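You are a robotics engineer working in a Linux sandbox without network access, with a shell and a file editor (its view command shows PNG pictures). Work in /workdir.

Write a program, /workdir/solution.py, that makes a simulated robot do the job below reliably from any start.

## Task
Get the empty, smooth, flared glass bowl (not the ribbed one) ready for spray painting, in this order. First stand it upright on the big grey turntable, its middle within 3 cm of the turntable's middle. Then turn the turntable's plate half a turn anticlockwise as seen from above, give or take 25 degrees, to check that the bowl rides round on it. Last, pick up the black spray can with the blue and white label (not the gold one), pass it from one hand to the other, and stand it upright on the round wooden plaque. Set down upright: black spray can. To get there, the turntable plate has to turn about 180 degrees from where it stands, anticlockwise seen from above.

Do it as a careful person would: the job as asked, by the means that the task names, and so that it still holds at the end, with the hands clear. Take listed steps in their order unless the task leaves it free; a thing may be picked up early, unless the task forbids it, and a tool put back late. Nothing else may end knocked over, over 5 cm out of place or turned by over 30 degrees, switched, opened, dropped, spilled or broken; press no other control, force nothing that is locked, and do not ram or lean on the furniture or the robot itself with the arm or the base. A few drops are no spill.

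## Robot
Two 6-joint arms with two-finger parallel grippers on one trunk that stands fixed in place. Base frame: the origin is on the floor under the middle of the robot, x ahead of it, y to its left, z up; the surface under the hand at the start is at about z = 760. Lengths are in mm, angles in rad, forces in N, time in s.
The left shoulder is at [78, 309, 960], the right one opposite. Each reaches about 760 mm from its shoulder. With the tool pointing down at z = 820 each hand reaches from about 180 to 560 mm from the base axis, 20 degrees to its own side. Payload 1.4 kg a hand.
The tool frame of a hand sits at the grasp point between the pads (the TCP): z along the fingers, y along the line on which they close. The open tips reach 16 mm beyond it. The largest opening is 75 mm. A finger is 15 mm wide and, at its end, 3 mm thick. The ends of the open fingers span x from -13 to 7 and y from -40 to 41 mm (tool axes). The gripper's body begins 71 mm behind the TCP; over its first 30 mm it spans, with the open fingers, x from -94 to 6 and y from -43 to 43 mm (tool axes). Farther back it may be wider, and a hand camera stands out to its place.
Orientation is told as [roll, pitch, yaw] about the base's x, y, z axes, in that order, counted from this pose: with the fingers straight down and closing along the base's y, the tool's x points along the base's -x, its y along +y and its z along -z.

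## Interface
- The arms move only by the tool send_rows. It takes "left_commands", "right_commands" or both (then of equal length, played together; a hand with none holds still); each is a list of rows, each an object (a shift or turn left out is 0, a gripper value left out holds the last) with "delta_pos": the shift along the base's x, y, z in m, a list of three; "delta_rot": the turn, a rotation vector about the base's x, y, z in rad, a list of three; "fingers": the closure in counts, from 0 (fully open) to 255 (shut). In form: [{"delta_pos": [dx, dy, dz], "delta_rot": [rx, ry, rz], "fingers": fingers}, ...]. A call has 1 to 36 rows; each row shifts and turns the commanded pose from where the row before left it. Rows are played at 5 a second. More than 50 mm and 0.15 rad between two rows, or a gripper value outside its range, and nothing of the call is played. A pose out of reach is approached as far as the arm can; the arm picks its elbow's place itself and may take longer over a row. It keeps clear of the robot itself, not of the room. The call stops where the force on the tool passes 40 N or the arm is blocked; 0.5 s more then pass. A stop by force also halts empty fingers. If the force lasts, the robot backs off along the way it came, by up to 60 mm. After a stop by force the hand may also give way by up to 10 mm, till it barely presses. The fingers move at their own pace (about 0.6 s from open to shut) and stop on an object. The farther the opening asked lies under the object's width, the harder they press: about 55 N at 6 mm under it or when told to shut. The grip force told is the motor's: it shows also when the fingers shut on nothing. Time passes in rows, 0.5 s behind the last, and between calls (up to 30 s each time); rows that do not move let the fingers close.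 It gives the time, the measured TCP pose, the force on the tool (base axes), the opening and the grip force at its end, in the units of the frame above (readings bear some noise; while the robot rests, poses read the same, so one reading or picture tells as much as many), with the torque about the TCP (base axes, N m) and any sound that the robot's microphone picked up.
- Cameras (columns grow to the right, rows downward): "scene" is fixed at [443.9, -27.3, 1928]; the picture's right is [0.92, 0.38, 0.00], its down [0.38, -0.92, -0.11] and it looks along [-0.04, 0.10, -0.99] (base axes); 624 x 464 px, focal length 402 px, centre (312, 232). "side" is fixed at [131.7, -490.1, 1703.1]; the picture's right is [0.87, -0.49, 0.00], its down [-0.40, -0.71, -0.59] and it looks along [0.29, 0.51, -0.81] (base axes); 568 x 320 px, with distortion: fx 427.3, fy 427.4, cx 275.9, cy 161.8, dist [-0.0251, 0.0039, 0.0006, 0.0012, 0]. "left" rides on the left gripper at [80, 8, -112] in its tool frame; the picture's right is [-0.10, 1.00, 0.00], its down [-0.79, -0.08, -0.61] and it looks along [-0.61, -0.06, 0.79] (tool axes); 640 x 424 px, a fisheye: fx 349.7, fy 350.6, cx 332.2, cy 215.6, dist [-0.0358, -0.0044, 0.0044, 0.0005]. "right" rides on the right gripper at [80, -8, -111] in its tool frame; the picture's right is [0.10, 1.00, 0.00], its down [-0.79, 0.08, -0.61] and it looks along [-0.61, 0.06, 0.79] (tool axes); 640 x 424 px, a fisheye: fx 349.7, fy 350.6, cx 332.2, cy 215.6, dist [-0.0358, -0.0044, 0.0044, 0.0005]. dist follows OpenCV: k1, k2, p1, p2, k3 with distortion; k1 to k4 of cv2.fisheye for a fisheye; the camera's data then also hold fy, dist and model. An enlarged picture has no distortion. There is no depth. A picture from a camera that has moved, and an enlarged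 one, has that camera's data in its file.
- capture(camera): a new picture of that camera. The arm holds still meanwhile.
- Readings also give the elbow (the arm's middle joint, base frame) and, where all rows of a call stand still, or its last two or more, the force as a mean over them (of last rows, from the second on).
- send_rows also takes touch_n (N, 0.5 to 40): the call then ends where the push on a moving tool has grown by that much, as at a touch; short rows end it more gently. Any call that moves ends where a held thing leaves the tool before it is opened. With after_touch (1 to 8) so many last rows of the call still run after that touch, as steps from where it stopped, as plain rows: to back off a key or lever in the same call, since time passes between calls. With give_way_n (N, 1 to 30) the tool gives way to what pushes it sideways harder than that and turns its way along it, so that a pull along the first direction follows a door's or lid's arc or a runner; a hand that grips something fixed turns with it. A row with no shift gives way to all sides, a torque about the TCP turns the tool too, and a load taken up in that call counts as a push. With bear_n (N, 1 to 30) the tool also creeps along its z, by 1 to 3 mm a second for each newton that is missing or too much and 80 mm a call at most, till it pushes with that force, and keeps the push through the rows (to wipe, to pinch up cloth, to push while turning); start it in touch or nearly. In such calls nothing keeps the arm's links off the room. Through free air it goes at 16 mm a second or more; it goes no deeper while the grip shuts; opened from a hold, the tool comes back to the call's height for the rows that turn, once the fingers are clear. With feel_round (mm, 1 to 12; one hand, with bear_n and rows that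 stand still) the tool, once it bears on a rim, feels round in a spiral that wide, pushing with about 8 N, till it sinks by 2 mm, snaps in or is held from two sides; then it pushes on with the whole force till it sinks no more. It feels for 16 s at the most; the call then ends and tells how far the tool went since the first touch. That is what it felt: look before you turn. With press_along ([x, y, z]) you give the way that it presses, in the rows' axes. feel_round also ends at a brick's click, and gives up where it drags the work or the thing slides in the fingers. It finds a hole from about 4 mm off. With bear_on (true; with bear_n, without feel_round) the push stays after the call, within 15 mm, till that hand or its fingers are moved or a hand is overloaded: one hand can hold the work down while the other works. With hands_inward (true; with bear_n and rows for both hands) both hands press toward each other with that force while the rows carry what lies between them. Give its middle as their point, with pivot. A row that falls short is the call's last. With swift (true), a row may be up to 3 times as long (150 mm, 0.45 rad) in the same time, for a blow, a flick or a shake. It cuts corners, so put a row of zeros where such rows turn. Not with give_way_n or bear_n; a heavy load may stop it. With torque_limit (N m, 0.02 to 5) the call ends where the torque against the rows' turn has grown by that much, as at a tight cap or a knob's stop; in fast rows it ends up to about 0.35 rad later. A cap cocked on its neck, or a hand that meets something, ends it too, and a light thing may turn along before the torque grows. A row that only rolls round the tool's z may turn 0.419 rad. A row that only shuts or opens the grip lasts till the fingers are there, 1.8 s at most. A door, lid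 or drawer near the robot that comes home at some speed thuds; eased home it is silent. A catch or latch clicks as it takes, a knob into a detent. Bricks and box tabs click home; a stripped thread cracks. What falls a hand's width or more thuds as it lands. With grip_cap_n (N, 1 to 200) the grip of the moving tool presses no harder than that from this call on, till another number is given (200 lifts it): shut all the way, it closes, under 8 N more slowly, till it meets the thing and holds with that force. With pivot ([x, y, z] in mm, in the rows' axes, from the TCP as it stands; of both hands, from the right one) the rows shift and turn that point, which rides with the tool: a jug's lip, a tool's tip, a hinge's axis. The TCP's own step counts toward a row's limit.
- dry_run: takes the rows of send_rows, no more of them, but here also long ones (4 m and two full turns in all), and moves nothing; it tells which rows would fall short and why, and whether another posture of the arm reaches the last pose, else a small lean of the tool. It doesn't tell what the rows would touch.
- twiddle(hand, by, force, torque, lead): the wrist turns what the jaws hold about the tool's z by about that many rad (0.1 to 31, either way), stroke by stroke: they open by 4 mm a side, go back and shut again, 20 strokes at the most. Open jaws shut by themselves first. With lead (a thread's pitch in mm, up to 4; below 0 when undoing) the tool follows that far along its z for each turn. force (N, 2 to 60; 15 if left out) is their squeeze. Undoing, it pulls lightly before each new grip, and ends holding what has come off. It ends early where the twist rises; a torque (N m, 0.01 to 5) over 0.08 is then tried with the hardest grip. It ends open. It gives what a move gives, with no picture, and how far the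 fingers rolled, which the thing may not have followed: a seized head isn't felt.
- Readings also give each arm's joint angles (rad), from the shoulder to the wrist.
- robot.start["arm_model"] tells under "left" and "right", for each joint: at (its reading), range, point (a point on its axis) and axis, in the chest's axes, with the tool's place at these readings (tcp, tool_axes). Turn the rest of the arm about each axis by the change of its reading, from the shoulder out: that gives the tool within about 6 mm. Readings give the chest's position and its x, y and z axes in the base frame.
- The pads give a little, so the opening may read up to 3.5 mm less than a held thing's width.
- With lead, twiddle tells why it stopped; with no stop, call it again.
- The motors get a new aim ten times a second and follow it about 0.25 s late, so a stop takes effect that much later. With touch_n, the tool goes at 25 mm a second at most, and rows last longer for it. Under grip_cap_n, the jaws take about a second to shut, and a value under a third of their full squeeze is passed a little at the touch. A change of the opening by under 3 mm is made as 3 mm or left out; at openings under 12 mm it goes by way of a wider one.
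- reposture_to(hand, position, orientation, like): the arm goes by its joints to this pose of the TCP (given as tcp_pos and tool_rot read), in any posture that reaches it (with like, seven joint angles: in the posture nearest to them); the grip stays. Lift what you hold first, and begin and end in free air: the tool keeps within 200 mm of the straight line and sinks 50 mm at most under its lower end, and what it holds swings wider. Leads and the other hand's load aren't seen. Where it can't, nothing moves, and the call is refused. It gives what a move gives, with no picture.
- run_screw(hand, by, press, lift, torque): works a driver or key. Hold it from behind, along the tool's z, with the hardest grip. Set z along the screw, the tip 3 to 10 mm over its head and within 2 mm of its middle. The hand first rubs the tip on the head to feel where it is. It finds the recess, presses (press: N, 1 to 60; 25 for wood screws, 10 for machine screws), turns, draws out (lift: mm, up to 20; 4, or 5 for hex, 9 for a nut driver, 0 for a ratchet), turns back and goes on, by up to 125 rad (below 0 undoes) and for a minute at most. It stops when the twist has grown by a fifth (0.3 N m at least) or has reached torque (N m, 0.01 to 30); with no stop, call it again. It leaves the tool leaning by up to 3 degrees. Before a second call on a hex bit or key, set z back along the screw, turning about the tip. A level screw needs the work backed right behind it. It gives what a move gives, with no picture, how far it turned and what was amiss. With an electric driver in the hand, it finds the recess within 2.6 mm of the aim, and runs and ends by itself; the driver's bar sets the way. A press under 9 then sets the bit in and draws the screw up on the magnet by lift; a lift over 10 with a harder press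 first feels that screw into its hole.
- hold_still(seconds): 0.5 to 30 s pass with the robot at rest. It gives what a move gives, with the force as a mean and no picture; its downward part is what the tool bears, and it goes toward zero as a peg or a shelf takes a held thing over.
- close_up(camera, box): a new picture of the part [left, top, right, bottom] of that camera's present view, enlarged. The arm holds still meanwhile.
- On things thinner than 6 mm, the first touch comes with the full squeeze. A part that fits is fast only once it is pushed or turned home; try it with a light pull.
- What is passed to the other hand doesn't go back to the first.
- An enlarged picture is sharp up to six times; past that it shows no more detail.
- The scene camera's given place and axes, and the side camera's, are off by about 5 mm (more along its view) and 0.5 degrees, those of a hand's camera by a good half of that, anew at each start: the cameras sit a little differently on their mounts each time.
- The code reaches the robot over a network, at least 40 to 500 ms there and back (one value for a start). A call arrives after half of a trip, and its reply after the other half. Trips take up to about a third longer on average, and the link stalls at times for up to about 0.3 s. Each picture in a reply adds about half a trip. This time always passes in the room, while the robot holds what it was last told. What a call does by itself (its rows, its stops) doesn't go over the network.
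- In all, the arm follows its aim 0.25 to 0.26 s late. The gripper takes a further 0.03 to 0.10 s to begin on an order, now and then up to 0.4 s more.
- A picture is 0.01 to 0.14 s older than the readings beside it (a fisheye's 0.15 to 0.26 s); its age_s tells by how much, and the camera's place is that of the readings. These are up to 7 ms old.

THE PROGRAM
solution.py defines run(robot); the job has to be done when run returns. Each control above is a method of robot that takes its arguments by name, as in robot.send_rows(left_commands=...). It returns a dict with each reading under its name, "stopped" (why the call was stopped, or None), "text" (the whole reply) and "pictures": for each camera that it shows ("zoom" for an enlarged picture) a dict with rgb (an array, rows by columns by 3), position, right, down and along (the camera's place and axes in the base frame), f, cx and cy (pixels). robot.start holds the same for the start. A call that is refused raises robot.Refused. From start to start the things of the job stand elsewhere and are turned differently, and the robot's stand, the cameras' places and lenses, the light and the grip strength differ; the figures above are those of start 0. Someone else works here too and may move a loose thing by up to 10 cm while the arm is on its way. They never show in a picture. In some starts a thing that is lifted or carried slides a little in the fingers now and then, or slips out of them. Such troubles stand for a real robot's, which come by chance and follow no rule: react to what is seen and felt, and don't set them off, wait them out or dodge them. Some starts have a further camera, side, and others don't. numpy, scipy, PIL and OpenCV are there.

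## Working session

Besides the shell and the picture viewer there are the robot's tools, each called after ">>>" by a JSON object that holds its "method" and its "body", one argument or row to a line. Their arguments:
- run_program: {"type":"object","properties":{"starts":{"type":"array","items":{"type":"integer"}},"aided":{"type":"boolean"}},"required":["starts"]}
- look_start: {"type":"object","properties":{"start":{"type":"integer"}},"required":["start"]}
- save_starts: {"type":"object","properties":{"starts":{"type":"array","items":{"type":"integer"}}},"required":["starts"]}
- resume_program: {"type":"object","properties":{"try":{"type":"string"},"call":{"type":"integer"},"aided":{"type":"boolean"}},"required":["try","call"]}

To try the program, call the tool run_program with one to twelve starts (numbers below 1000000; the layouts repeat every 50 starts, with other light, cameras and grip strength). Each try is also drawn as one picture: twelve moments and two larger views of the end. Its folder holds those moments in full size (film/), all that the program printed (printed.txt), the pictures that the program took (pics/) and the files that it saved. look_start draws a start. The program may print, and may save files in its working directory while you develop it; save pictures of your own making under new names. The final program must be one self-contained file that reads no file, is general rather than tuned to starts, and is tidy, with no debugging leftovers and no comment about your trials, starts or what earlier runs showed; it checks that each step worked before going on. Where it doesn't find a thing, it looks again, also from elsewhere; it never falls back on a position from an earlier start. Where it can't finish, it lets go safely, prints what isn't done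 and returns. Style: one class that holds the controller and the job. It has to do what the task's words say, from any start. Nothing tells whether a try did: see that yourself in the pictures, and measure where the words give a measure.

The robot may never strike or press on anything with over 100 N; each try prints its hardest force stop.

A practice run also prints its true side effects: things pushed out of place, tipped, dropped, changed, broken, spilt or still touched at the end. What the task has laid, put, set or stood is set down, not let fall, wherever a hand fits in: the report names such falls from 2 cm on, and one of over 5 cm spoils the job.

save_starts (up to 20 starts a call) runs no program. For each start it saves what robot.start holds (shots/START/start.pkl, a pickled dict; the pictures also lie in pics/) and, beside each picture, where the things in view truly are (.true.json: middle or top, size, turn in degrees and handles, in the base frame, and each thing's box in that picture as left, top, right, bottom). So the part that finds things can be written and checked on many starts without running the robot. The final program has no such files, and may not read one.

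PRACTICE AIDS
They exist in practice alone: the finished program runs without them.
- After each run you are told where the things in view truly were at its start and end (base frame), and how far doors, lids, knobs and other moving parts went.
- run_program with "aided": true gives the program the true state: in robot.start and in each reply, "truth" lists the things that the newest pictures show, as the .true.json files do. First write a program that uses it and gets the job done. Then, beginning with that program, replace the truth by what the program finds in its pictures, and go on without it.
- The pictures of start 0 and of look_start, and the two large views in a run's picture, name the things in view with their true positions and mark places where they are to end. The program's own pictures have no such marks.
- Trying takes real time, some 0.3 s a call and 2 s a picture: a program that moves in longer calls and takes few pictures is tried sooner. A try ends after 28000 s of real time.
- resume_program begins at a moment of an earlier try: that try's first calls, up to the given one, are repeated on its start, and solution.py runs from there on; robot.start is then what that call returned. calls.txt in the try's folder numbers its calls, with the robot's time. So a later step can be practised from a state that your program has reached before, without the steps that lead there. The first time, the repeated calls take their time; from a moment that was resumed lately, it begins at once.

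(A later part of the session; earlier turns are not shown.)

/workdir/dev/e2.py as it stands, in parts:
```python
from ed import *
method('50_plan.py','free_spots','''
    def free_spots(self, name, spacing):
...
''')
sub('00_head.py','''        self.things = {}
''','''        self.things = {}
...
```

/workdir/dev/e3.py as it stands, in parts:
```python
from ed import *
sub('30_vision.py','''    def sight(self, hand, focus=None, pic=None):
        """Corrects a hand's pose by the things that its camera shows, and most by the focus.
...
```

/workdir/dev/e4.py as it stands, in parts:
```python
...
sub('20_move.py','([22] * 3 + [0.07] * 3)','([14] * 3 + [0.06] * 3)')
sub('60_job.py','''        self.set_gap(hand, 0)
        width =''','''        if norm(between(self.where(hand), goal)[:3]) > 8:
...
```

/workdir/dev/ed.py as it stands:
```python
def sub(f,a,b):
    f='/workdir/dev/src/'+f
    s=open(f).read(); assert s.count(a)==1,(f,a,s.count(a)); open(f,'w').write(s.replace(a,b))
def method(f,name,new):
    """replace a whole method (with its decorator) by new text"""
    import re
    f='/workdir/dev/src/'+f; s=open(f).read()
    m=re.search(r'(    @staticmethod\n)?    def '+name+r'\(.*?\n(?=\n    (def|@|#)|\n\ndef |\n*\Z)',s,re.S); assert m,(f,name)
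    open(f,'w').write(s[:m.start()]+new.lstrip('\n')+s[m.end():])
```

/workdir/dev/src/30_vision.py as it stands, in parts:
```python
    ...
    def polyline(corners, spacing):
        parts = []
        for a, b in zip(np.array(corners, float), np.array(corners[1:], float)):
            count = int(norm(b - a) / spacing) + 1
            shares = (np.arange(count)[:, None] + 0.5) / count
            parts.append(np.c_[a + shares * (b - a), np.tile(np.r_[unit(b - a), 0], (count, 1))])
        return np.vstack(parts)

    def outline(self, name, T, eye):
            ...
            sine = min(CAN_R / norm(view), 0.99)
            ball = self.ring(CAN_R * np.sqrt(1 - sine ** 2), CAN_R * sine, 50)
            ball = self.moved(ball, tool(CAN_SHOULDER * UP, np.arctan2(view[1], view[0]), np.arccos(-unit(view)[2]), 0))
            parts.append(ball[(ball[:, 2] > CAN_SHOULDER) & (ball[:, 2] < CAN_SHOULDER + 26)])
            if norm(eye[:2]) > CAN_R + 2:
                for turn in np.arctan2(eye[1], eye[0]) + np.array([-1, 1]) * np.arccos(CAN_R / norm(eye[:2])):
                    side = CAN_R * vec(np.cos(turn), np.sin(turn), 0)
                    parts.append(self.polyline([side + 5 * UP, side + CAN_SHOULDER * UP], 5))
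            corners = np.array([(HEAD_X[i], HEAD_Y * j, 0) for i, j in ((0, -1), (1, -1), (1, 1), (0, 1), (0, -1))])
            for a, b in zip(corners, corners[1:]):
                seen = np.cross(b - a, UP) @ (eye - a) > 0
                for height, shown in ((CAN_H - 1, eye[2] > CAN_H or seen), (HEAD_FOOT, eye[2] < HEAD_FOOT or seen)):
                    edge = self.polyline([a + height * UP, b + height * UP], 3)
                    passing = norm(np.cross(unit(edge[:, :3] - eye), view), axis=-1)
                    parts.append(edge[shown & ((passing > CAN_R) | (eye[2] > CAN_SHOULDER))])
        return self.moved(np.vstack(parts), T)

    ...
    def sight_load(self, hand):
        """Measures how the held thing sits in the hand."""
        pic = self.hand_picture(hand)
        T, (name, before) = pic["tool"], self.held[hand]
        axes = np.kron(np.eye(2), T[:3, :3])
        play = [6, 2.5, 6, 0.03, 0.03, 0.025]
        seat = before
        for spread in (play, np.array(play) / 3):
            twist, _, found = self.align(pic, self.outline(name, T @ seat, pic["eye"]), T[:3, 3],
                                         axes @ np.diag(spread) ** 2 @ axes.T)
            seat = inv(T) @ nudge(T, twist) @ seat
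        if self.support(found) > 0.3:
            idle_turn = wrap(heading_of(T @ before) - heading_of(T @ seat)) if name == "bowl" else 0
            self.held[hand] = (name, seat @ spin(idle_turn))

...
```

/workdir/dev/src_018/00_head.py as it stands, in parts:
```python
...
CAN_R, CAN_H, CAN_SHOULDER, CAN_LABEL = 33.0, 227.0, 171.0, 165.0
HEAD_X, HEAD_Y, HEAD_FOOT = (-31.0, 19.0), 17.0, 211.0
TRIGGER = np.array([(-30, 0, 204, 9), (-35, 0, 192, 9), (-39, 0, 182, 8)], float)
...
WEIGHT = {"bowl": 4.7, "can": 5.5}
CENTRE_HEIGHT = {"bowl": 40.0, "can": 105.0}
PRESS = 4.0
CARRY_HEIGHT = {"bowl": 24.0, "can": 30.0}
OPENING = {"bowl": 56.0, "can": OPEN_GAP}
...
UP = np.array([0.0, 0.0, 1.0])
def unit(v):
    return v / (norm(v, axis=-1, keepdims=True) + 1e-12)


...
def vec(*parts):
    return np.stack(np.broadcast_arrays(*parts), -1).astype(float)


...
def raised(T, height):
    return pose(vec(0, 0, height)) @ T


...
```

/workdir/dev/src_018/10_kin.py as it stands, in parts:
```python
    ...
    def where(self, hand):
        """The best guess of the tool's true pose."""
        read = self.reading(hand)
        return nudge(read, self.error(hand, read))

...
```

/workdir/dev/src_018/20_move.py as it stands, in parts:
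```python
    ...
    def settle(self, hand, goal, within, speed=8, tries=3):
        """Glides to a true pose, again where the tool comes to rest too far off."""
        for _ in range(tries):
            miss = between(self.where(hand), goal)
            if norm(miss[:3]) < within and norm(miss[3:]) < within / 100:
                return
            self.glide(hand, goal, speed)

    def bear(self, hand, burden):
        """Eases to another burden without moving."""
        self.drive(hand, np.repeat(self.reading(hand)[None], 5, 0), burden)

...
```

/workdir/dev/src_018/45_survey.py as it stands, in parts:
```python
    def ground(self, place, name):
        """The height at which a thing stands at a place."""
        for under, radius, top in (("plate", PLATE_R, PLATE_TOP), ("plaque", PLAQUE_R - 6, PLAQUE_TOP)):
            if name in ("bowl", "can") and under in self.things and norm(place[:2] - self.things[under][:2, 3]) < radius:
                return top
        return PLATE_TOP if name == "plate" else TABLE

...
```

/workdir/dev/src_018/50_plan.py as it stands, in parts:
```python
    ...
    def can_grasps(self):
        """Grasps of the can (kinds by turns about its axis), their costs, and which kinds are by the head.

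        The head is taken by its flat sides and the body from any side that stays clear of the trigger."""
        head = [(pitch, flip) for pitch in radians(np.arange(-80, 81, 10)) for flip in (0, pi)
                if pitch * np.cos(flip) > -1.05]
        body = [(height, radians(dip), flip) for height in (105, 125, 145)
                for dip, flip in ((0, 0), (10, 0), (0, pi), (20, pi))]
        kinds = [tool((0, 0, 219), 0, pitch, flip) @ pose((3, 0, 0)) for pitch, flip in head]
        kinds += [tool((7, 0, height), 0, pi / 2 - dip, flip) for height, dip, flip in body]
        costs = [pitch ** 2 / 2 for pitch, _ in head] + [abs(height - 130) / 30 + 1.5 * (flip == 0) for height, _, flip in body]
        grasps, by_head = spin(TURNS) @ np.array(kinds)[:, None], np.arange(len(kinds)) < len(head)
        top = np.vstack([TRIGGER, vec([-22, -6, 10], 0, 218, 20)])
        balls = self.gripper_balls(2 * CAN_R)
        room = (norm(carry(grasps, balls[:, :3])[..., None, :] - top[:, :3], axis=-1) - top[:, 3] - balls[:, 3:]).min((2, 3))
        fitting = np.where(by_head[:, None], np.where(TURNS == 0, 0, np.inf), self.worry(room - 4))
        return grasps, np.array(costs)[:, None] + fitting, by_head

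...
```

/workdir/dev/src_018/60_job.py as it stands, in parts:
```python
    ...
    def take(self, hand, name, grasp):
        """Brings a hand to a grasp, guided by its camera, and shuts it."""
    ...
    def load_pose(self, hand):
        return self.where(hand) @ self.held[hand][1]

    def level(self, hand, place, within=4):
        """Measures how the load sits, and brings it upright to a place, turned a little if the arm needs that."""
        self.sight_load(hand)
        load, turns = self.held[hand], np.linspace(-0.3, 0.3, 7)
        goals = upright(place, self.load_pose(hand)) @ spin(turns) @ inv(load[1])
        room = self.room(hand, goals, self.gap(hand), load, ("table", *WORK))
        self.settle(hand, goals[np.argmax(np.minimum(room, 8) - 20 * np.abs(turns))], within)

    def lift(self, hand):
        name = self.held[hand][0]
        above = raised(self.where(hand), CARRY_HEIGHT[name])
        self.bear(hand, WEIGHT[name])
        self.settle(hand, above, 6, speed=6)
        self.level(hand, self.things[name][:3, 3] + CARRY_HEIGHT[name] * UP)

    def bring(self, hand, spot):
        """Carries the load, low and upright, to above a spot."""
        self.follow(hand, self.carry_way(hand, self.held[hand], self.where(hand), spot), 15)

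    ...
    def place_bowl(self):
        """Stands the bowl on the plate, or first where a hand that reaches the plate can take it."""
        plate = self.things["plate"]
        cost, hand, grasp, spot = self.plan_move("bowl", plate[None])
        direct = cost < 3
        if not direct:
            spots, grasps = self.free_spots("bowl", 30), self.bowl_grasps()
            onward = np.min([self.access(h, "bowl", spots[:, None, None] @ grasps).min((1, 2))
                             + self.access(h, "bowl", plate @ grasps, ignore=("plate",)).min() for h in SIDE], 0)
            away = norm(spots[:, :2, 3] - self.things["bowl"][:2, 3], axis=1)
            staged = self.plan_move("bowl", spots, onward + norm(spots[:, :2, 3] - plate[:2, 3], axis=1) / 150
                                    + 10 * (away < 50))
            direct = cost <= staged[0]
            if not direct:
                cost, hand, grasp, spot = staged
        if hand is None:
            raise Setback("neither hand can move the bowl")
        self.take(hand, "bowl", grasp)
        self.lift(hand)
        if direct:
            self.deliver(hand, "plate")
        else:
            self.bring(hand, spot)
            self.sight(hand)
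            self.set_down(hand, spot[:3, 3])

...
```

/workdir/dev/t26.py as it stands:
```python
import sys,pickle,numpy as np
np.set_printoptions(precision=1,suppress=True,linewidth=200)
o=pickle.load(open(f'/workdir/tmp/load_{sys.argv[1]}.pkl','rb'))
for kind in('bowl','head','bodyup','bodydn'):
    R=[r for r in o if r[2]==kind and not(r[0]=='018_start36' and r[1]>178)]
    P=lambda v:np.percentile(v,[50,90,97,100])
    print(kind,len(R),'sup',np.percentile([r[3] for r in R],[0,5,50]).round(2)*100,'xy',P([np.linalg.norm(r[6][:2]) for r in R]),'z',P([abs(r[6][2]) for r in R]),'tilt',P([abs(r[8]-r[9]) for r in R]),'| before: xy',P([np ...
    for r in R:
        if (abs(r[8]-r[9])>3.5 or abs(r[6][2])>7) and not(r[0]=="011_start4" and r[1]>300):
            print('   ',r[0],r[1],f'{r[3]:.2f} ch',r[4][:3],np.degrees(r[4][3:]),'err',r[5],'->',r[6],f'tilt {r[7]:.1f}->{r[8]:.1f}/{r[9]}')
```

```bash
cd /workdir/dev; python3 - <<'E'
from ed import *
sub('30_vision.py','''            corners = np.array([(HEAD_X[i], HEAD_Y * j, 0) for i, j in ((0, -1), (1, -1), (1, 1), (0, 1), (0, -1))])
            for a, b in zip(corners, corners[1:]):
                seen = np.cross(b - a, UP) @ (eye - a) > 0
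                for height, shown in ((CAN_H - 1, eye[2] > CAN_H or seen), (HEAD_FOOT, eye[2] < HEAD_FOOT or seen)):
                    edge = self.polyline([a + height * UP, b + height * UP], 3)
                    passing = norm(np.cross(unit(edge[:, :3] - eye), view), axis=-1)
                    parts.append(edge[shown & ((passing > CAN_R) | (eye[2] > CAN_SHOULDER))])
''','''            top = self.polyline(vec(np.take(HEAD_X, [0, 1, 1, 0, 0]), HEAD_Y * np.r_[-1, -1, 1, 1, -1], CAN_H - 1), 3)
            near = (np.cross(top[:, 3:6], UP) * (eye - top[:, :3])).sum(-1) > 0
            past = norm(np.cross(unit(top[:, :3] - eye), view), axis=-1) > CAN_R
            parts.append(top[(near | (eye[2] > CAN_H)) & (past | (eye[2] > CAN_SHOULDER))])
''')
sub('00_head.py','HEAD_X, HEAD_Y, HEAD_FOOT = (-31.0, 19.0), 17.0, 211.0','HEAD_X, HEAD_Y = (-31.0, 19.0), 17.0')
sub('30_vision.py','''        play = [6, 2.5, 6, 0.03, 0.03, 0.025]
        seat = before
        for spread in (play, np.array(play) / 3):
''','''        seat = before
        for spread in (PLAY, PLAY / 3):
''')
sub('00_head.py','PRESS = 4.0\n','PLAY = np.array([6.0, 2.5, 6.0, 0.03, 0.03, 0.025])  # how far a load shifts and turns in the fingers, in tool axes\nPRESS = 4.0\n')
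sub('50_plan.py','1.5 * (flip == 0)','2.5 * (flip == 0)')
method('60_job.py','lift','''
    def lift(self, hand):
        """Takes up the load's weight and brings it, upright, to its carrying height."""
        name, place = self.held[hand][0], self.load_pose(hand)[:3, 3]
        height = max(self.ground(place, name) + CARRY_HEIGHT[name] - place[2], 0)
        above = raised(self.where(hand), height)
        self.bear(hand, WEIGHT[name])
        self.settle(hand, above, 6, speed=6)
        self.level(hand, place + height * UP)
''')
sub('60_job.py','''        self.bear(hand, WEIGHT[name])
        self.level(hand, self.load_pose(hand)[:3, 3])
''','''        self.lift(hand)
''')
E
grep -n HEAD_FOOT src/*; python3 t25.py v3 011 015 016 017 018; python3 t26.py v3 | cut -c1-220; cd ..; python3 dev/build.py dev/hook.py
```

```text
373
bowl 120 sup [22. 56. 71.] xy [ 3.3  8.2 13.7 23.2] z [ 2.   4.4  8.5 25.8] tilt [0.5 1.1 1.5 7.4] | before: xy [ 3.2  9.4 14.3 23.2] z [ 2.   4.  12.9 25.8] tilt [0.6 1.4 2.3 9.7]
    011_start5 224 0.58 ch [-2.3 -5.3  7.5] [-2.5 -1.5 -0. ] err [ 8.3 -4.5  6.2] -> [ 4.8 -7.7 13.6] tilt 0.3->2.8/5
    011_start5 233 0.56 ch [-9.2 14.4 -2.7] [-1.9  1.8 -0.3] err [  7.9 -12.6  18.7] -> [ 0.2  3.4 16.2] tilt 9.7->7.4/0
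    011_start5 239 0.22 ch [0. 0. 0.] [0. 0. 0.] err [ 12.8 -19.4  25.8] -> [ 12.8 -19.4  25.8] tilt 1.3->1.3/0
    017_start22 51 0.80 ch [-9.6  2.7 -9.6] [-2.7  2.6  0.1] err [ -5.2 -10.5  20.4] -> [-12.7  -5.6  10.7] tilt 1.2->4.9/3
head 130 sup [73. 80. 87.] xy [ 4.4  7.8  9.9 13.9] z [1.4 3.6 4.4 6.3] tilt [0.6 2.  3.1 4.5] | before: xy [ 4.6  8.6 10.  15.4] z [ 1.5  4.3  5.8 12.8] tilt [0.6 2.5 4.3 5.3]
    011_start6 184 0.89 ch [ 0.8 -6.6 -2. ] [-1.  -0.2 -0. ] err [2.3 8.  4.3] -> [2.7 3.4 2.3] tilt 0.3->0.9/5
    015_start11 155 0.85 ch [-0.8 -3.  -1.6] [ 0.1 -0.2  0.1] err [-0.7  5.9  2.7] -> [-2.   2.8  1.1] tilt 0.7->0.5/5
    016_start29 146 0.84 ch [ 3.5 -7.7 -1.8] [-1.3 -0.7 -0.5] err [1.8 2.1 4. ] -> [ 3.8 -3.   2.1] tilt 0.6->1.5/5
bodyup 82 sup [58. 63. 81.] xy [ 4.8  8.1 13.  16.2] z [1.8 4.4 5.4 8.5] tilt [1.3 2.3 3.1 3.8] | before: xy [ 4.5  8.4 11.9 15.9] z [ 2.1  5.2  6.4 10.2] tilt [1.1 2.5 3.3 4.7]
    015_start12 141 0.76 ch [-2.4 -4.6 -2.5] [-1.2  1.  -0.1] err [ 4.2 -1.5 -6. ] -> [ 3.7 -3.7 -8.5] tilt 0.8->1.2/2
    016_start29 168 0.74 ch [ 3.6  1.6 -0.1] [ 0.5 -0.7  0. ] err [-0.9  1.9  3.3] -> [1.2 2.6 3.1] tilt 0.3->1.2/5
bodydn 33 sup [46. 68. 87.] xy [ 4.9  8.8 14.1 15.4] z [ 3.1 10.5 12.  12.8] tilt [0.4 1.8 2.2 2.8] | before: xy [ 5.   8.1 13.1 16.4] z [ 3.1 10.6 11.6 14.8] tilt [0.9 2.9 3.4 3.6]
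    011_start4 194 0.81 ch [-1.1 -1.  -0.1] [-0.5  0.7 -0. ] err [ 7.9 -0.3 -9.3] -> [ 8.3 -0.4 -9.4] tilt 0.2->0.9/2
    011_start4 256 0.46 ch [-2.5 -2.8 -1.7] [-0.9  0.9 -0. ] err [ -4.7 -12.  -10.2] -> [ -5.4 -13.  -11.9] tilt 0.4->1.2/4
    018_start54 156 0.89 ch [ 0.1 -0.1 -0.1] [-0.7  0.   0. ] err [5.6 5.4 8.6] -> [5.7 6.8 8.5] tilt 0.8->0.3/1
1524 lines
```

>>> {"method": "run_program", "body": {
  "starts": [36,55,57,58,59,60,61,62,63,64,65,66],
  "aided": true
}}

```text
start 36: the program ran to its end; ended at 443 s after 197 calls; force stops 0; side effects: none; picture: runs/019_start36/film.png
truly, at the start (base frame, mm): flared bowl middle [687.0, -21.0, 807.0], turned -147.0 degrees; turntable top [556.0, -191.0, 786.0], turned -135.0 degrees; turntable plate middle [556.0, -191.0, 782.0], turned to 0.0 degrees (shut 0.0, open 360.0); black spray paint can middle [515.0, 226.0, 873.0], turned 156.0 degrees; round wooden plaque middle [408.0, 33.0, 766.0], turned -108.0 degrees; black can trigger middle [543.0, 214.0, 960.0], turned to -0.0 degrees (shut 0.0, open 17.0); sanding block middle [255.0, -375.0, 775.0], turned -60.0 degrees; outlet switch middle [397.0, -412.0, 798.0], turned to 14.0 degrees (shut -14.0, open 14.0); art brush middle [233.0, -445.0, 764.0], turned -47.0 degrees; glue gun plug middle [453.0, -467.0, 801.0], turned -135.0 degrees; art brush middle [209.0, -470.0, 764.0], turned -43.0 degrees
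truly, at the end (base frame, mm): flared bowl middle [559.0, -190.0, 833.0], turned 33.0 degrees; turntable top [556.0, -191.0, 786.0], turned 45.0 degrees; turntable plate middle [556.0, -191.0, 782.0], turned to 180.3 degrees (shut 0.0, open 360.0); black spray paint can middle [406.0, 33.0, 885.0], turned 150.0 degrees; round wooden plaque middle [408.0, 34.0, 766.0], turned -108.0 degrees; brush pot middle [226.0, -594.0, 809.0], turned -135.0 degrees; art brush middle [209.0, -470.0, 764.0], turned -43.0 degrees; art brush middle [233.0, -445.0, 764.0], turned -47.0 degrees; desk fan vanes middle [466.0, -685.0, 1025.0], turned to -0.0 degrees (shut 0.0, open 180.0); sanding block middle [255.0, -375.0, 775.0], turned -60.0 degrees; lid middle [149.0, -926.0, 979.0], turned -125.0 degrees; outlet switch middle [397.0, -412.0, 798.0], turned to 14.0 degrees (shut -14.0, open 14.0); wood stain tin middle [149.0, -926.0, 918.0], turned -125.0 degrees; desk fan middle [459.0, -726.0, 959.0], turned 170.0 degrees; glue gun plug middle [453.0, -467.0, 801.0], turned -135.0 degrees
truly, parts that move: turntable plate turns from 0 (shut) to 360 (open) degrees: 0 at the start, -0.1 to 180.5 on the way, 180.3 at the end; black can trigger turns from 0 (shut) to 17 (open) degrees: -0 at the start, -0 to -0 on the way, -0 at the end; outlet switch turns from -14 (shut) to 14 (open) degrees: 14 at the start, 14 to 14 on the way, 14 at the end; desk fan vanes turns from 0 (shut) to 180 (open) degrees: 0 at the start, 0 to 0 on the way, -0 at the end; loaded glue stick slides from 0 (shut) to 100 (open) mm: 30 at the start, 30 to 30 on the way, 30 at the end; glue gun trigger turns from 0 (shut) to 18 (open) degrees: -0 at the start, -0 to -0 on the way, -0 at the end; wire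 stand turns from 0 (shut) to 60 (open) degrees: -0 at the start, -0 to -0 on the way, -0 at the end; desk fan speed dial turns from 0 (shut) to 120 (open) degrees: 0 at the start, 0 to 0 on the way, 0 at the end
Done.

start 55: the program ran to its end; ended at 422 s after 220 calls; force stops 0; side effects: none; picture: runs/019_start55/film.png
truly, at the start (base frame, mm): flared bowl middle [726.0, -56.0, 807.0], turned 149.0 degrees; turntable top [556.0, -191.0, 786.0], turned -135.0 degrees; turntable plate middle [556.0, -191.0, 782.0], turned to 0.0 degrees (shut 0.0, open 360.0); black spray paint can middle [551.0, 271.0, 873.0], turned 36.0 degrees; round wooden plaque middle [343.0, -47.0, 766.0], turned 117.0 degrees; sanding block middle [255.0, -375.0, 775.0], turned -60.0 degrees; black can trigger middle [526.0, 253.0, 960.0], turned to -0.0 degrees (shut 0.0, open 17.0); outlet switch middle [397.0, -412.0, 798.0], turned to 14.0 degrees (shut -14.0, open 14.0); art brush middle [233.0, -445.0, 764.0], turned -47.0 degrees; glue gun plug middle [453.0, -467.0, 801.0], turned -135.0 degrees; art brush middle [209.0, -470.0, 764.0], turned -43.0 degrees
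truly, at the end (base frame, mm): flared bowl middle [559.0, -190.0, 833.0], turned -40.0 degrees; turntable top [556.0, -191.0, 786.0], turned 36.0 degrees; turntable plate middle [556.0, -191.0, 782.0], turned to 171.3 degrees (shut 0.0, open 360.0); black spray paint can middle [336.0, -43.0, 885.0], turned -59.0 degrees; round wooden plaque middle [343.0, -47.0, 766.0], turned 117.0 degrees; brush pot middle [226.0, -594.0, 809.0], turned -135.0 degrees; art brush middle [209.0, -470.0, 764.0], turned -43.0 degrees; art brush middle [233.0, -445.0, 764.0], turned -47.0 degrees; desk fan vanes middle [466.0, -685.0, 1025.0], turned to 0.0 degrees (shut 0.0, open 180.0); sanding block middle [255.0, -375.0, 775.0], turned -60.0 degrees; lid middle [149.0, -926.0, 979.0], turned -125.0 degrees; outlet switch middle [397.0, -412.0, 798.0], turned to 14.0 degrees (shut -14.0, open 14.0); glue gun plug middle [453.0, -467.0, 801.0], turned -135.0 degrees; desk fan middle [459.0, -726.0, 959.0], turned 170.0 degrees; wood stain tin middle [149.0, -926.0, 918.0], turned -125.0 degrees
truly, parts that move: turntable plate turns from 0 (shut) to 360 (open) degrees: 0 at the start, -0.8 to 171.3 on the way, 171.3 at the end; black can trigger turns from 0 (shut) to 17 (open) degrees: -0 at the start, -0 to -0 on the way, -0 at the end; outlet switch turns from -14 (shut) to 14 (open) degrees: 14 at the start, 14 to 14 on the way, 14 at the end; desk fan vanes turns from 0 (shut) to 180 (open) degrees: 0 at the start, 0 to 0 on the way, 0 at the end; loaded glue stick slides from 0 (shut) to 100 (open) mm: 30 at the start, 30 to 30 on the way, 30 at the end; wire stand turns from 0 (shut) to 60 (open) degrees: -0 at the start, -0 to -0 on the way, -0 at the end; glue gun trigger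 turns from 0 (shut) to 18 (open) degrees: -0 at the start, -0 to -0 on the way, -0 at the end
Setback: the right arm was stopped: stopped in row 7 (right hand): the arm was blocked; the commanded pose is now the measured one.
Done.

start 57: the program ran to its end; ended at 342 s after 173 calls; force stops 0; side effects: none; picture: runs/019_start57/film.png
truly, at the start (base frame, mm): flared bowl middle [526.0, 142.0, 807.0], turned 172.0 degrees; turntable top [528.0, -142.0, 786.0], turned -90.0 degrees; turntable plate middle [528.0, -142.0, 782.0], turned to 0.0 degrees (shut 0.0, open 360.0); black spray paint can middle [212.0, 146.0, 873.0], turned -15.0 degrees; round wooden plaque middle [298.0, -115.0, 766.0], turned -36.0 degrees; black can trigger middle [182.0, 154.0, 960.0], turned to -0.0 degrees (shut 0.0, open 17.0); ribbed bowl middle [538.0, 402.0, 804.0], turned -90.0 degrees; bag of wooden balls middle [546.0, 422.0, 776.0], its own corners [[480.0, 380.0, 774.0], [543.0, 345.0, 770.0], [607.0, 453.0, 802.0], [543.0, 489.0, 805.0]], 86% lying open; sanding block middle [445.0, -485.0, 775.0], turned -15.0 degrees; outlet switch middle [572.0, -410.0, 798.0], turned to 14.0 degrees (shut -14.0, open 14.0)
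truly, at the end (base frame, mm): flared bowl middle [528.0, -142.0, 833.0], turned -14.0 degrees; turntable top [528.0, -142.0, 786.0], turned 82.0 degrees; turntable plate middle [528.0, -142.0, 782.0], turned to 171.7 degrees (shut 0.0, open 360.0); black spray paint can middle [298.0, -115.0, 885.0], turned -74.0 degrees; round wooden plaque middle [298.0, -115.0, 766.0], turned -36.0 degrees
truly, parts that move: turntable plate turns from 0 (shut) to 360 (open) degrees: 0 at the start, -1.6 to 171.7 on the way, 171.7 at the end; black can trigger turns from 0 (shut) to 17 (open) degrees: -0 at the start, -0 to -0 on the way, -0 at the end; outlet switch turns from -14 (shut) to 14 (open) degrees: 14 at the start, 14 to 14 on the way, 14 at the end; wire stand turns from 0 (shut) to 60 (open) degrees: -0 at the start, -0 to -0 on the way, -0 at the end; glue gun trigger turns from 0 (shut) to 18 (open) degrees: -0 at the start, -0 to -0 on the way, -0 at the end; loaded glue stick slides from 0 (shut) to 100 (open) mm: 30 at the start, 30 to 30 on the way, 30 at the end
Done.

start 58: the program ran to its end; ended at 382 s after 187 calls; force stops 0; side effects: none; picture: runs/019_start58/film.png
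truly, at the start (base frame, mm): flared bowl middle [629.0, 114.0, 807.0], turned -8.0 degrees; turntable top [628.0, -192.0, 786.0], turned -90.0 degrees; turntable plate middle [628.0, -192.0, 782.0], turned to 0.0 degrees (shut 0.0, open 360.0); black spray paint can middle [429.0, 242.0, 873.0], turned -120.0 degrees; round wooden plaque middle [392.0, -236.0, 766.0], turned 180.0 degrees; ribbed bowl middle [638.0, 352.0, 804.0], turned -90.0 degrees
truly, at the end (base frame, mm): flared bowl middle [640.0, -187.0, 833.0], turned 172.0 degrees; turntable top [628.0, -192.0, 786.0], turned 90.0 degrees; turntable plate middle [628.0, -192.0, 782.0], turned to 179.9 degrees (shut 0.0, open 360.0); black spray paint can middle [392.0, -234.0, 885.0], turned -135.0 degrees; round wooden plaque middle [392.0, -236.0, 766.0], turned 180.0 degrees; black can trigger middle [413.0, -212.0, 972.0], turned to -0.0 degrees (shut 0.0, open 17.0)
truly, parts that move: turntable plate turns from 0 (shut) to 360 (open) degrees: 0 at the start, 0 to 180 on the way, 179.9 at the end; black can trigger turns from 0 (shut) to 17 (open) degrees: -0 at the start, -0 to -0 on the way, -0 at the end; outlet switch turns from -14 (shut) to 14 (open) degrees: 14 at the start, 14 to 14 on the way, 14 at the end; loaded glue stick slides from 0 (shut) to 100 (open) mm: 30 at the start, 30 to 30 on the way, 30 at the end; wire stand turns from 0 (shut) to 60 (open) degrees: -0 at the start, -0 to -0 on the way, -0 at the end; glue gun trigger turns from 0 (shut) to 18 (open) degrees: -0 at the start, -0 to -0 on the way, -0 at the end
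Done.

start 59: the program ran to its end; ended at 395 s after 193 calls; force stops 0; side effects: none; picture: runs/019_start59/film.png
truly, at the start (base frame, mm): flared bowl middle [626.0, 18.0, 807.0], turned 109.0 degrees; turntable top [628.0, -242.0, 786.0], turned -90.0 degrees; turntable plate middle [628.0, -242.0, 782.0], turned to 0.0 degrees (shut 0.0, open 360.0); black spray paint can middle [439.0, 123.0, 873.0], turned 162.0 degrees; round wooden plaque middle [381.0, -60.0, 766.0], turned 166.0 degrees; black can trigger middle [468.0, 113.0, 960.0], turned to -0.0 degrees (shut 0.0, open 17.0)
truly, at the end (base frame, mm): flared bowl middle [633.0, -243.0, 833.0], turned -73.0 degrees; turntable top [628.0, -242.0, 786.0], turned 89.0 degrees; turntable plate middle [628.0, -242.0, 782.0], turned to 178.7 degrees (shut 0.0, open 360.0); black spray paint can middle [379.0, -50.0, 885.0], turned 121.0 degrees; round wooden plaque middle [381.0, -59.0, 766.0], turned 166.0 degrees
truly, parts that move: turntable plate turns from 0 (shut) to 360 (open) degrees: 0 at the start, -0.1 to 179.1 on the way, 178.7 at the end; black can trigger turns from 0 (shut) to 17 (open) degrees: -0 at the start, -0 to -0 on the way, -0 at the end; wire stand turns from 0 (shut) to 60 (open) degrees: -0 at the start, -0 to -0 on the way, -0 at the end; loaded glue stick slides from 0 (shut) to 100 (open) mm: 30 at the start, 30 to 30 on the way, 30 at the end; glue gun trigger turns from 0 (shut) to 18 (open) degrees: -0 at the start, -0 to -0 on the way, -0 at the end; outlet switch turns from -14 (shut) to 14 (open) degrees: 14 at the start, 14 to 14 on the way, 14 at the end
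Done.

start 60: the program ran to its end; ended at 411 s after 203 calls; force stops 0; side effects: none; picture: runs/019_start60/film.png
truly, at the start (base frame, mm): flared bowl middle [595.0, 178.0, 807.0], turned 8.0 degrees; turntable top [578.0, -142.0, 786.0], turned -90.0 degrees; turntable plate middle [578.0, -142.0, 782.0], turned to 0.0 degrees (shut 0.0, open 360.0); black spray paint can middle [413.0, 154.0, 873.0], turned -160.0 degrees; round wooden plaque middle [373.0, -123.0, 766.0], turned 7.0 degrees; black can trigger middle [442.0, 165.0, 960.0], turned to -0.0 degrees (shut 0.0, open 17.0); ribbed bowl middle [588.0, 402.0, 804.0], turned -90.0 degrees; bag of wooden balls middle [596.0, 422.0, 776.0], its own corners [[530.0, 380.0, 774.0], [593.0, 345.0, 770.0], [657.0, 453.0, 802.0], [593.0, 489.0, 805.0]], 86% lying open
truly, at the end (base frame, mm): flared bowl middle [586.0, -139.0, 833.0], turned -113.0 degrees; turntable top [579.0, -142.0, 786.0], turned 95.0 degrees; turntable plate middle [579.0, -142.0, 782.0], turned to 184.6 degrees (shut 0.0, open 360.0); black spray paint can middle [376.0, -119.0, 885.0], turned -161.0 degrees; round wooden plaque middle [373.0, -123.0, 766.0], turned 7.0 degrees
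truly, parts that move: turntable plate turns from 0 (shut) to 360 (open) degrees: 0 at the start, -44.3 to 184.6 on the way, 184.6 at the end; black can trigger turns from 0 (shut) to 17 (open) degrees: -0 at the start, -0 to -0 on the way, -0 at the end; outlet switch turns from -14 (shut) to 14 (open) degrees: 14 at the start, 14 to 14 on the way, 14 at the end; wire stand turns from 0 (shut) to 60 (open) degrees: -0 at the start, -0 to -0 on the way, -0 at the end; glue gun trigger turns from 0 (shut) to 18 (open) degrees: -0 at the start, -0 to -0 on the way, -0 at the end; loaded glue stick slides from 0 (shut) to 100 (open) mm: 30 at the start, 30 to 30 on the way, 30 at the end
Done.

start 61: the program ran to its end; ended at 356 s after 198 calls; force stops 0; side effects: none; picture: runs/019_start61/film.png
truly, at the start (base frame, mm): flared bowl middle [565.0, 131.0, 807.0], turned -175.0 degrees; turntable top [528.0, -142.0, 786.0], turned -90.0 degrees; turntable plate middle [528.0, -142.0, 782.0], turned to 0.0 degrees (shut 0.0, open 360.0); black spray paint can middle [371.0, 167.0, 874.0], turned -114.0 degrees; round wooden plaque middle [223.0, -149.0, 766.0], turned 30.0 degrees; black can trigger middle [383.0, 195.0, 960.0], turned to -0.0 degrees (shut 0.0, open 17.0); ribbed bowl middle [538.0, 402.0, 804.0], turned -90.0 degrees; bag of wooden balls middle [546.0, 422.0, 776.0], its own corners [[480.0, 380.0, 774.0], [543.0, 345.0, 770.0], [607.0, 453.0, 802.0], [543.0, 489.0, 805.0]], 86% lying open; sanding block middle [445.0, -485.0, 775.0], turned -15.0 degrees; outlet switch middle [572.0, -410.0, 798.0], turned to 14.0 degrees (shut -14.0, open 14.0)
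truly, at the end (base frame, mm): flared bowl middle [531.0, -138.0, 833.0], turned 9.0 degrees; turntable top [528.0, -142.0, 786.0], turned 92.0 degrees; turntable plate middle [528.0, -142.0, 782.0], turned to 181.6 degrees (shut 0.0, open 360.0); black spray paint can middle [224.0, -143.0, 885.0], turned -166.0 degrees; round wooden plaque middle [223.0, -150.0, 766.0], turned 30.0 degrees; black can trigger middle [254.0, -135.0, 972.0], turned to -0.0 degrees (shut 0.0, open 17.0)
truly, parts that move: turntable plate turns from 0 (shut) to 360 (open) degrees: 0 at the start, -5.3 to 181.6 on the way, 181.6 at the end; black can trigger turns from 0 (shut) to 17 (open) degrees: -0 at the start, -0 to -0 on the way, -0 at the end; outlet switch turns from -14 (shut) to 14 (open) degrees: 14 at the start, 14 to 14 on the way, 14 at the end; loaded glue stick slides from 0 (shut) to 100 (open) mm: 30 at the start, 30 to 30 on the way, 30 at the end; wire stand turns from 0 (shut) to 60 (open) degrees: -0 at the start, -0 to -0 on the way, -0 at the end; glue gun trigger turns from 0 (shut) to 18 (open) degrees: -0 at the start, -0 to -0 on the way, -0 at the end; desk fan speed dial turns from 0 (shut) to 120 (open) degrees: 0 at the start, 0 to 0 on the way, 0 at the end
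Done.

start 62: the program ran to its end; ended at 285 s after 166 calls; force stops 0; side effects: none; picture: runs/019_start62/film.png
truly, at the start (base frame, mm): flared bowl middle [453.0, -327.0, 807.0], turned 143.0 degrees; turntable top [273.0, -474.0, 786.0], turned -135.0 degrees; turntable plate middle [273.0, -474.0, 782.0], turned to 0.0 degrees (shut 0.0, open 360.0); black spray paint can middle [412.0, 1.0, 873.0], turned -78.0 degrees; round wooden plaque middle [250.0, -211.0, 766.0], turned 142.0 degrees; painting turntable middle [273.0, -474.0, 768.0], turned -135.0 degrees; black can trigger middle [405.0, 32.0, 960.0], turned to -0.0 degrees (shut 0.0, open 17.0); loaded glue stick middle [542.0, -564.0, 852.0], slid to 30.0 (shut 0.0, open 100.0); glue gun middle [542.0, -537.0, 790.0], turned -90.0 degrees; wire stand middle [542.0, -511.0, 775.0], turned to -0.0 degrees (shut 0.0, open 60.0); sheet of paper middle [565.0, -480.0, 762.0], its own corners [[625.0, -368.0, 775.0], [487.0, -377.0, 760.0], [501.0, -592.0, 760.0], [637.0, -584.0, 777.0]], 100% lying open; outlet switch middle [114.0, -695.0, 798.0], turned to 14.0 degrees (shut -14.0, open 14.0); glue gun cord middle [407.0, -728.0, 771.0]; glue gun plug middle [170.0, -750.0, 801.0], turned -135.0 degrees
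truly, at the end (base frame, mm): flared bowl middle [280.0, -472.0, 833.0], turned -46.0 degrees; turntable top [273.0, -474.0, 786.0], turned 35.0 degrees; turntable plate middle [273.0, -474.0, 782.0], turned to 170.2 degrees (shut 0.0, open 360.0); black spray paint can middle [250.0, -209.0, 885.0], turned -102.0 degrees; round wooden plaque middle [250.0, -211.0, 766.0], turned 142.0 degrees; outlet switch middle [114.0, -695.0, 798.0], turned to 14.0 degrees (shut -14.0, open 14.0); glue gun plug middle [170.0, -750.0, 801.0], turned -135.0 degrees; sanding block middle [-28.0, -658.0, 775.0], turned -60.0 degrees; black can trigger middle [257.0, -179.0, 972.0], turned to -0.0 degrees (shut 0.0, open 17.0); art brush middle [-49.0, -728.0, 764.0], turned -47.0 degrees; desk fan vanes middle [183.0, -968.0, 1025.0], turned to 0.0 degrees (shut 0.0, open 180.0)
truly, parts that move: turntable plate turns from 0 (shut) to 360 (open) degrees: 0 at the start, -1.6 to 170.2 on the way, 170.2 at the end; black can trigger turns from 0 (shut) to 17 (open) degrees: -0 at the start, -0 to -0 on the way, -0 at the end; loaded glue stick slides from 0 (shut) to 100 (open) mm: 30 at the start, 30 to 30 on the way, 30 at the end; wire stand turns from 0 (shut) to 60 (open) degrees: -0 at the start, -0 to -0 on the way, -0 at the end; outlet switch turns from -14 (shut) to 14 (open) degrees: 14 at the start, 14 to 14 on the way, 14 at the end; desk fan vanes turns from 0 (shut) to 180 (open) degrees: 0 at the start, 0 to 0 on the way, 0 at the end; glue gun trigger turns from 0 (shut) to 18 (open) degrees: -0 at the start, -0 to -0 on the way, -0 at the end
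Done.

start 63: the program ran to its end; ended at 428 s after 185 calls; force stops 0; side effects: none; picture: runs/019_start63/film.png
truly, at the start (base frame, mm): flared bowl middle [723.0, 8.0, 807.0], turned -136.0 degrees; turntable top [556.0, -191.0, 786.0], turned -135.0 degrees; turntable plate middle [556.0, -191.0, 782.0], turned to 0.0 degrees (shut 0.0, open 360.0); black spray paint can middle [646.0, 178.0, 873.0], turned -20.0 degrees; round wooden plaque middle [472.0, 188.0, 766.0], turned -130.0 degrees; sanding block middle [255.0, -375.0, 775.0], turned -60.0 degrees; outlet switch middle [397.0, -412.0, 798.0], turned to 14.0 degrees (shut -14.0, open 14.0); black can trigger middle [617.0, 188.0, 960.0], turned to -0.0 degrees (shut 0.0, open 17.0); art brush middle [233.0, -445.0, 764.0], turned -47.0 degrees; glue gun plug middle [453.0, -467.0, 801.0], turned -135.0 degrees; art brush middle [209.0, -470.0, 764.0], turned -43.0 degrees
truly, at the end (base frame, mm): flared bowl middle [557.0, -190.0, 833.0], turned 47.0 degrees; turntable top [556.0, -191.0, 786.0], turned 49.0 degrees; turntable plate middle [556.0, -191.0, 782.0], turned to 184.5 degrees (shut 0.0, open 360.0); black spray paint can middle [474.0, 191.0, 885.0], turned -76.0 degrees; round wooden plaque middle [473.0, 189.0, 766.0], turned -130.0 degrees; brush pot middle [226.0, -594.0, 809.0], turned -135.0 degrees; art brush middle [209.0, -470.0, 764.0], turned -43.0 degrees; desk fan vanes middle [466.0, -685.0, 1025.0], turned to 0.0 degrees (shut 0.0, open 180.0); art brush middle [233.0, -445.0, 764.0], turned -47.0 degrees; sanding block middle [255.0, -375.0, 775.0], turned -60.0 degrees; lid middle [149.0, -926.0, 979.0], turned -125.0 degrees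; outlet switch middle [397.0, -412.0, 798.0], turned to 14.0 degrees (shut -14.0, open 14.0); glue gun plug middle [453.0, -467.0, 801.0], turned -135.0 degrees; desk fan middle [459.0, -726.0, 959.0], turned 170.0 degrees; wood stain tin middle [149.0, -926.0, 918.0], turned -125.0 degrees
truly, parts that move: turntable plate turns from 0 (shut) to 360 (open) degrees: 0 at the start, -0.6 to 185 on the way, 184.5 at the end; outlet switch turns from -14 (shut) to 14 (open) degrees: 14 at the start, 14 to 14 on the way, 14 at the end; black can trigger turns from 0 (shut) to 17 (open) degrees: -0 at the start, -0 to -0 on the way, -0 at the end; desk fan vanes turns from 0 (shut) to 180 (open) degrees: 0 at the start, 0 to 0 on the way, 0 at the end; loaded glue stick slides from 0 (shut) to 100 (open) mm: 30 at the start, 30 to 30 on the way, 30 at the end; glue gun trigger turns from 0 (shut) to 18 (open) degrees: -0 at the start, -0 to -0 on the way, -0 at the end; wire stand turns from 0 (shut) to 60 (open) degrees: -0 at the start, -0 to -0 on the way, -0 at the end; desk fan speed dial turns from 0 (shut) to 120 (open) degrees: 0 at the start, 0 to 0 on the way, 0 at the end
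Done.

start 64: the program ran to its end; ended at 403 s after 192 calls; force stops 0; side effects: none; picture: runs/019_start64/film.png
truly, at the start (base frame, mm): flared bowl middle [592.0, 71.0, 807.0], turned 15.0 degrees; turntable top [578.0, -192.0, 786.0], turned -90.0 degrees; turntable plate middle [578.0, -192.0, 782.0], turned to 0.0 degrees (shut 0.0, open 360.0); black spray paint can middle [291.0, 116.0, 873.0], turned 26.0 degrees; round wooden plaque middle [266.0, -158.0, 766.0], turned -8.0 degrees; black can trigger middle [263.0, 102.0, 960.0], turned to -0.0 degrees (shut 0.0, open 17.0); ribbed bowl middle [588.0, 352.0, 804.0], turned -90.0 degrees; bag of wooden balls middle [596.0, 372.0, 776.0], its own corners [[530.0, 330.0, 774.0], [593.0, 295.0, 770.0], [657.0, 403.0, 802.0], [593.0, 439.0, 805.0]], 86% lying open; sanding block middle [495.0, -535.0, 775.0], turned -15.0 degrees; outlet switch middle [622.0, -461.0, 798.0], turned to 14.0 degrees (shut -14.0, open 14.0)
truly, at the end (base frame, mm): flared bowl middle [588.0, -186.0, 833.0], turned -164.0 degrees; turntable top [578.0, -192.0, 786.0], turned 93.0 degrees; turntable plate middle [578.0, -192.0, 782.0], turned to 183.3 degrees (shut 0.0, open 360.0); black spray paint can middle [251.0, -162.0, 885.0], turned 43.0 degrees; round wooden plaque middle [266.0, -158.0, 766.0], turned -8.0 degrees; black can trigger middle [229.0, -183.0, 972.0], turned to -0.0 degrees (shut 0.0, open 17.0)
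truly, parts that move: turntable plate turns from 0 (shut) to 360 (open) degrees: 0 at the start, 0 to 184 on the way, 183.3 at the end; black can trigger turns from 0 (shut) to 17 (open) degrees: -0 at the start, -0 to -0 on the way, -0 at the end; outlet switch turns from -14 (shut) to 14 (open) degrees: 14 at the start, 14 to 14 on the way, 14 at the end; wire stand turns from 0 (shut) to 60 (open) degrees: -0 at the start, -0 to -0 on the way, -0 at the end; glue gun trigger turns from 0 (shut) to 18 (open) degrees: -0 at the start, -0 to -0 on the way, -0 at the end; loaded glue stick slides from 0 (shut) to 100 (open) mm: 30 at the start, 30 to 30 on the way, 30 at the end
Done.

start 65: the program ran to its end; ended at 347 s after 162 calls; force stops 0; side effects: none; picture: runs/019_start65/film.png
truly, at the start (base frame, mm): flared bowl middle [537.0, -8.0, 807.0], turned -19.0 degrees; turntable top [578.0, -242.0, 786.0], turned -90.0 degrees; turntable plate middle [578.0, -242.0, 782.0], turned to 0.0 degrees (shut 0.0, open 360.0); black spray paint can middle [386.0, 260.0, 873.0], turned 19.0 degrees; round wooden plaque middle [327.0, -120.0, 766.0], turned 111.0 degrees; black can trigger middle [357.0, 250.0, 960.0], turned to -0.0 degrees (shut 0.0, open 17.0); ribbed bowl middle [588.0, 302.0, 804.0], turned -90.0 degrees
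truly, at the end (base frame, mm): flared bowl middle [579.0, -241.0, 833.0], turned 152.0 degrees; turntable top [578.0, -242.0, 786.0], turned 82.0 degrees; turntable plate middle [578.0, -242.0, 782.0], turned to 171.6 degrees (shut 0.0, open 360.0); black spray paint can middle [328.0, -121.0, 885.0], turned -91.0 degrees; round wooden plaque middle [327.0, -120.0, 766.0], turned 111.0 degrees
truly, parts that move: turntable plate turns from 0 (shut) to 360 (open) degrees: 0 at the start, -0.3 to 171.7 on the way, 171.6 at the end; black can trigger turns from 0 (shut) to 17 (open) degrees: -0 at the start, -0 to -0 on the way, -0 at the end; wire stand turns from 0 (shut) to 60 (open) degrees: -0 at the start, -0 to -0 on the way, -0 at the end; glue gun trigger turns from 0 (shut) to 18 (open) degrees: -0 at the start, -0 to -0 on the way, -0 at the end; loaded glue stick slides from 0 (shut) to 100 (open) mm: 30 at the start, 30 to 30 on the way, 30 at the end; outlet switch turns from -14 (shut) to 14 (open) degrees: 14 at the start, 14 to 14 on the way, 14 at the end
Done.

start 66: the program ran to its end; ended at 463 s after 241 calls; force stops 0; side effects: none; picture: runs/019_start66/film.png
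truly, at the start (base frame, mm): flared bowl middle [706.0, 71.0, 807.0], turned -88.0 degrees; turntable top [728.0, -242.0, 786.0], turned -90.0 degrees; turntable plate middle [728.0, -242.0, 782.0], turned to 0.0 degrees (shut 0.0, open 360.0); black spray paint can middle [426.0, 194.0, 873.0], turned -51.0 degrees; round wooden plaque middle [484.0, -209.0, 766.0], turned 172.0 degrees; black can trigger middle [407.0, 218.0, 960.0], turned to -0.0 degrees (shut 0.0, open 17.0)
truly, at the end (base frame, mm): flared bowl middle [727.0, -238.0, 833.0], turned 93.0 degrees; turntable top [728.0, -242.0, 786.0], turned 91.0 degrees; turntable plate middle [728.0, -242.0, 782.0], turned to 180.7 degrees (shut 0.0, open 360.0); black spray paint can middle [485.0, -208.0, 885.0], turned -89.0 degrees; round wooden plaque middle [484.0, -209.0, 766.0], turned 172.0 degrees
truly, parts that move: turntable plate turns from 0 (shut) to 360 (open) degrees: 0 at the start, 0 to 180.7 on the way, 180.7 at the end; black can trigger turns from 0 (shut) to 17 (open) degrees: -0 at the start, -0 to -0 on the way, -0 at the end; outlet switch turns from -14 (shut) to 14 (open) degrees: 14 at the start, 14 to 14 on the way, 14 at the end; wire stand turns from 0 (shut) to 60 (open) degrees: -0 at the start, -0 to -0 on the way, -0 at the end; glue gun trigger turns from 0 (shut) to 18 (open) degrees: -0 at the start, -0 to -0 on the way, -0 at the end; loaded glue stick slides from 0 (shut) to 100 (open) mm: 30 at the start, 30 to 30 on the way, 30 at the end
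Done.
```

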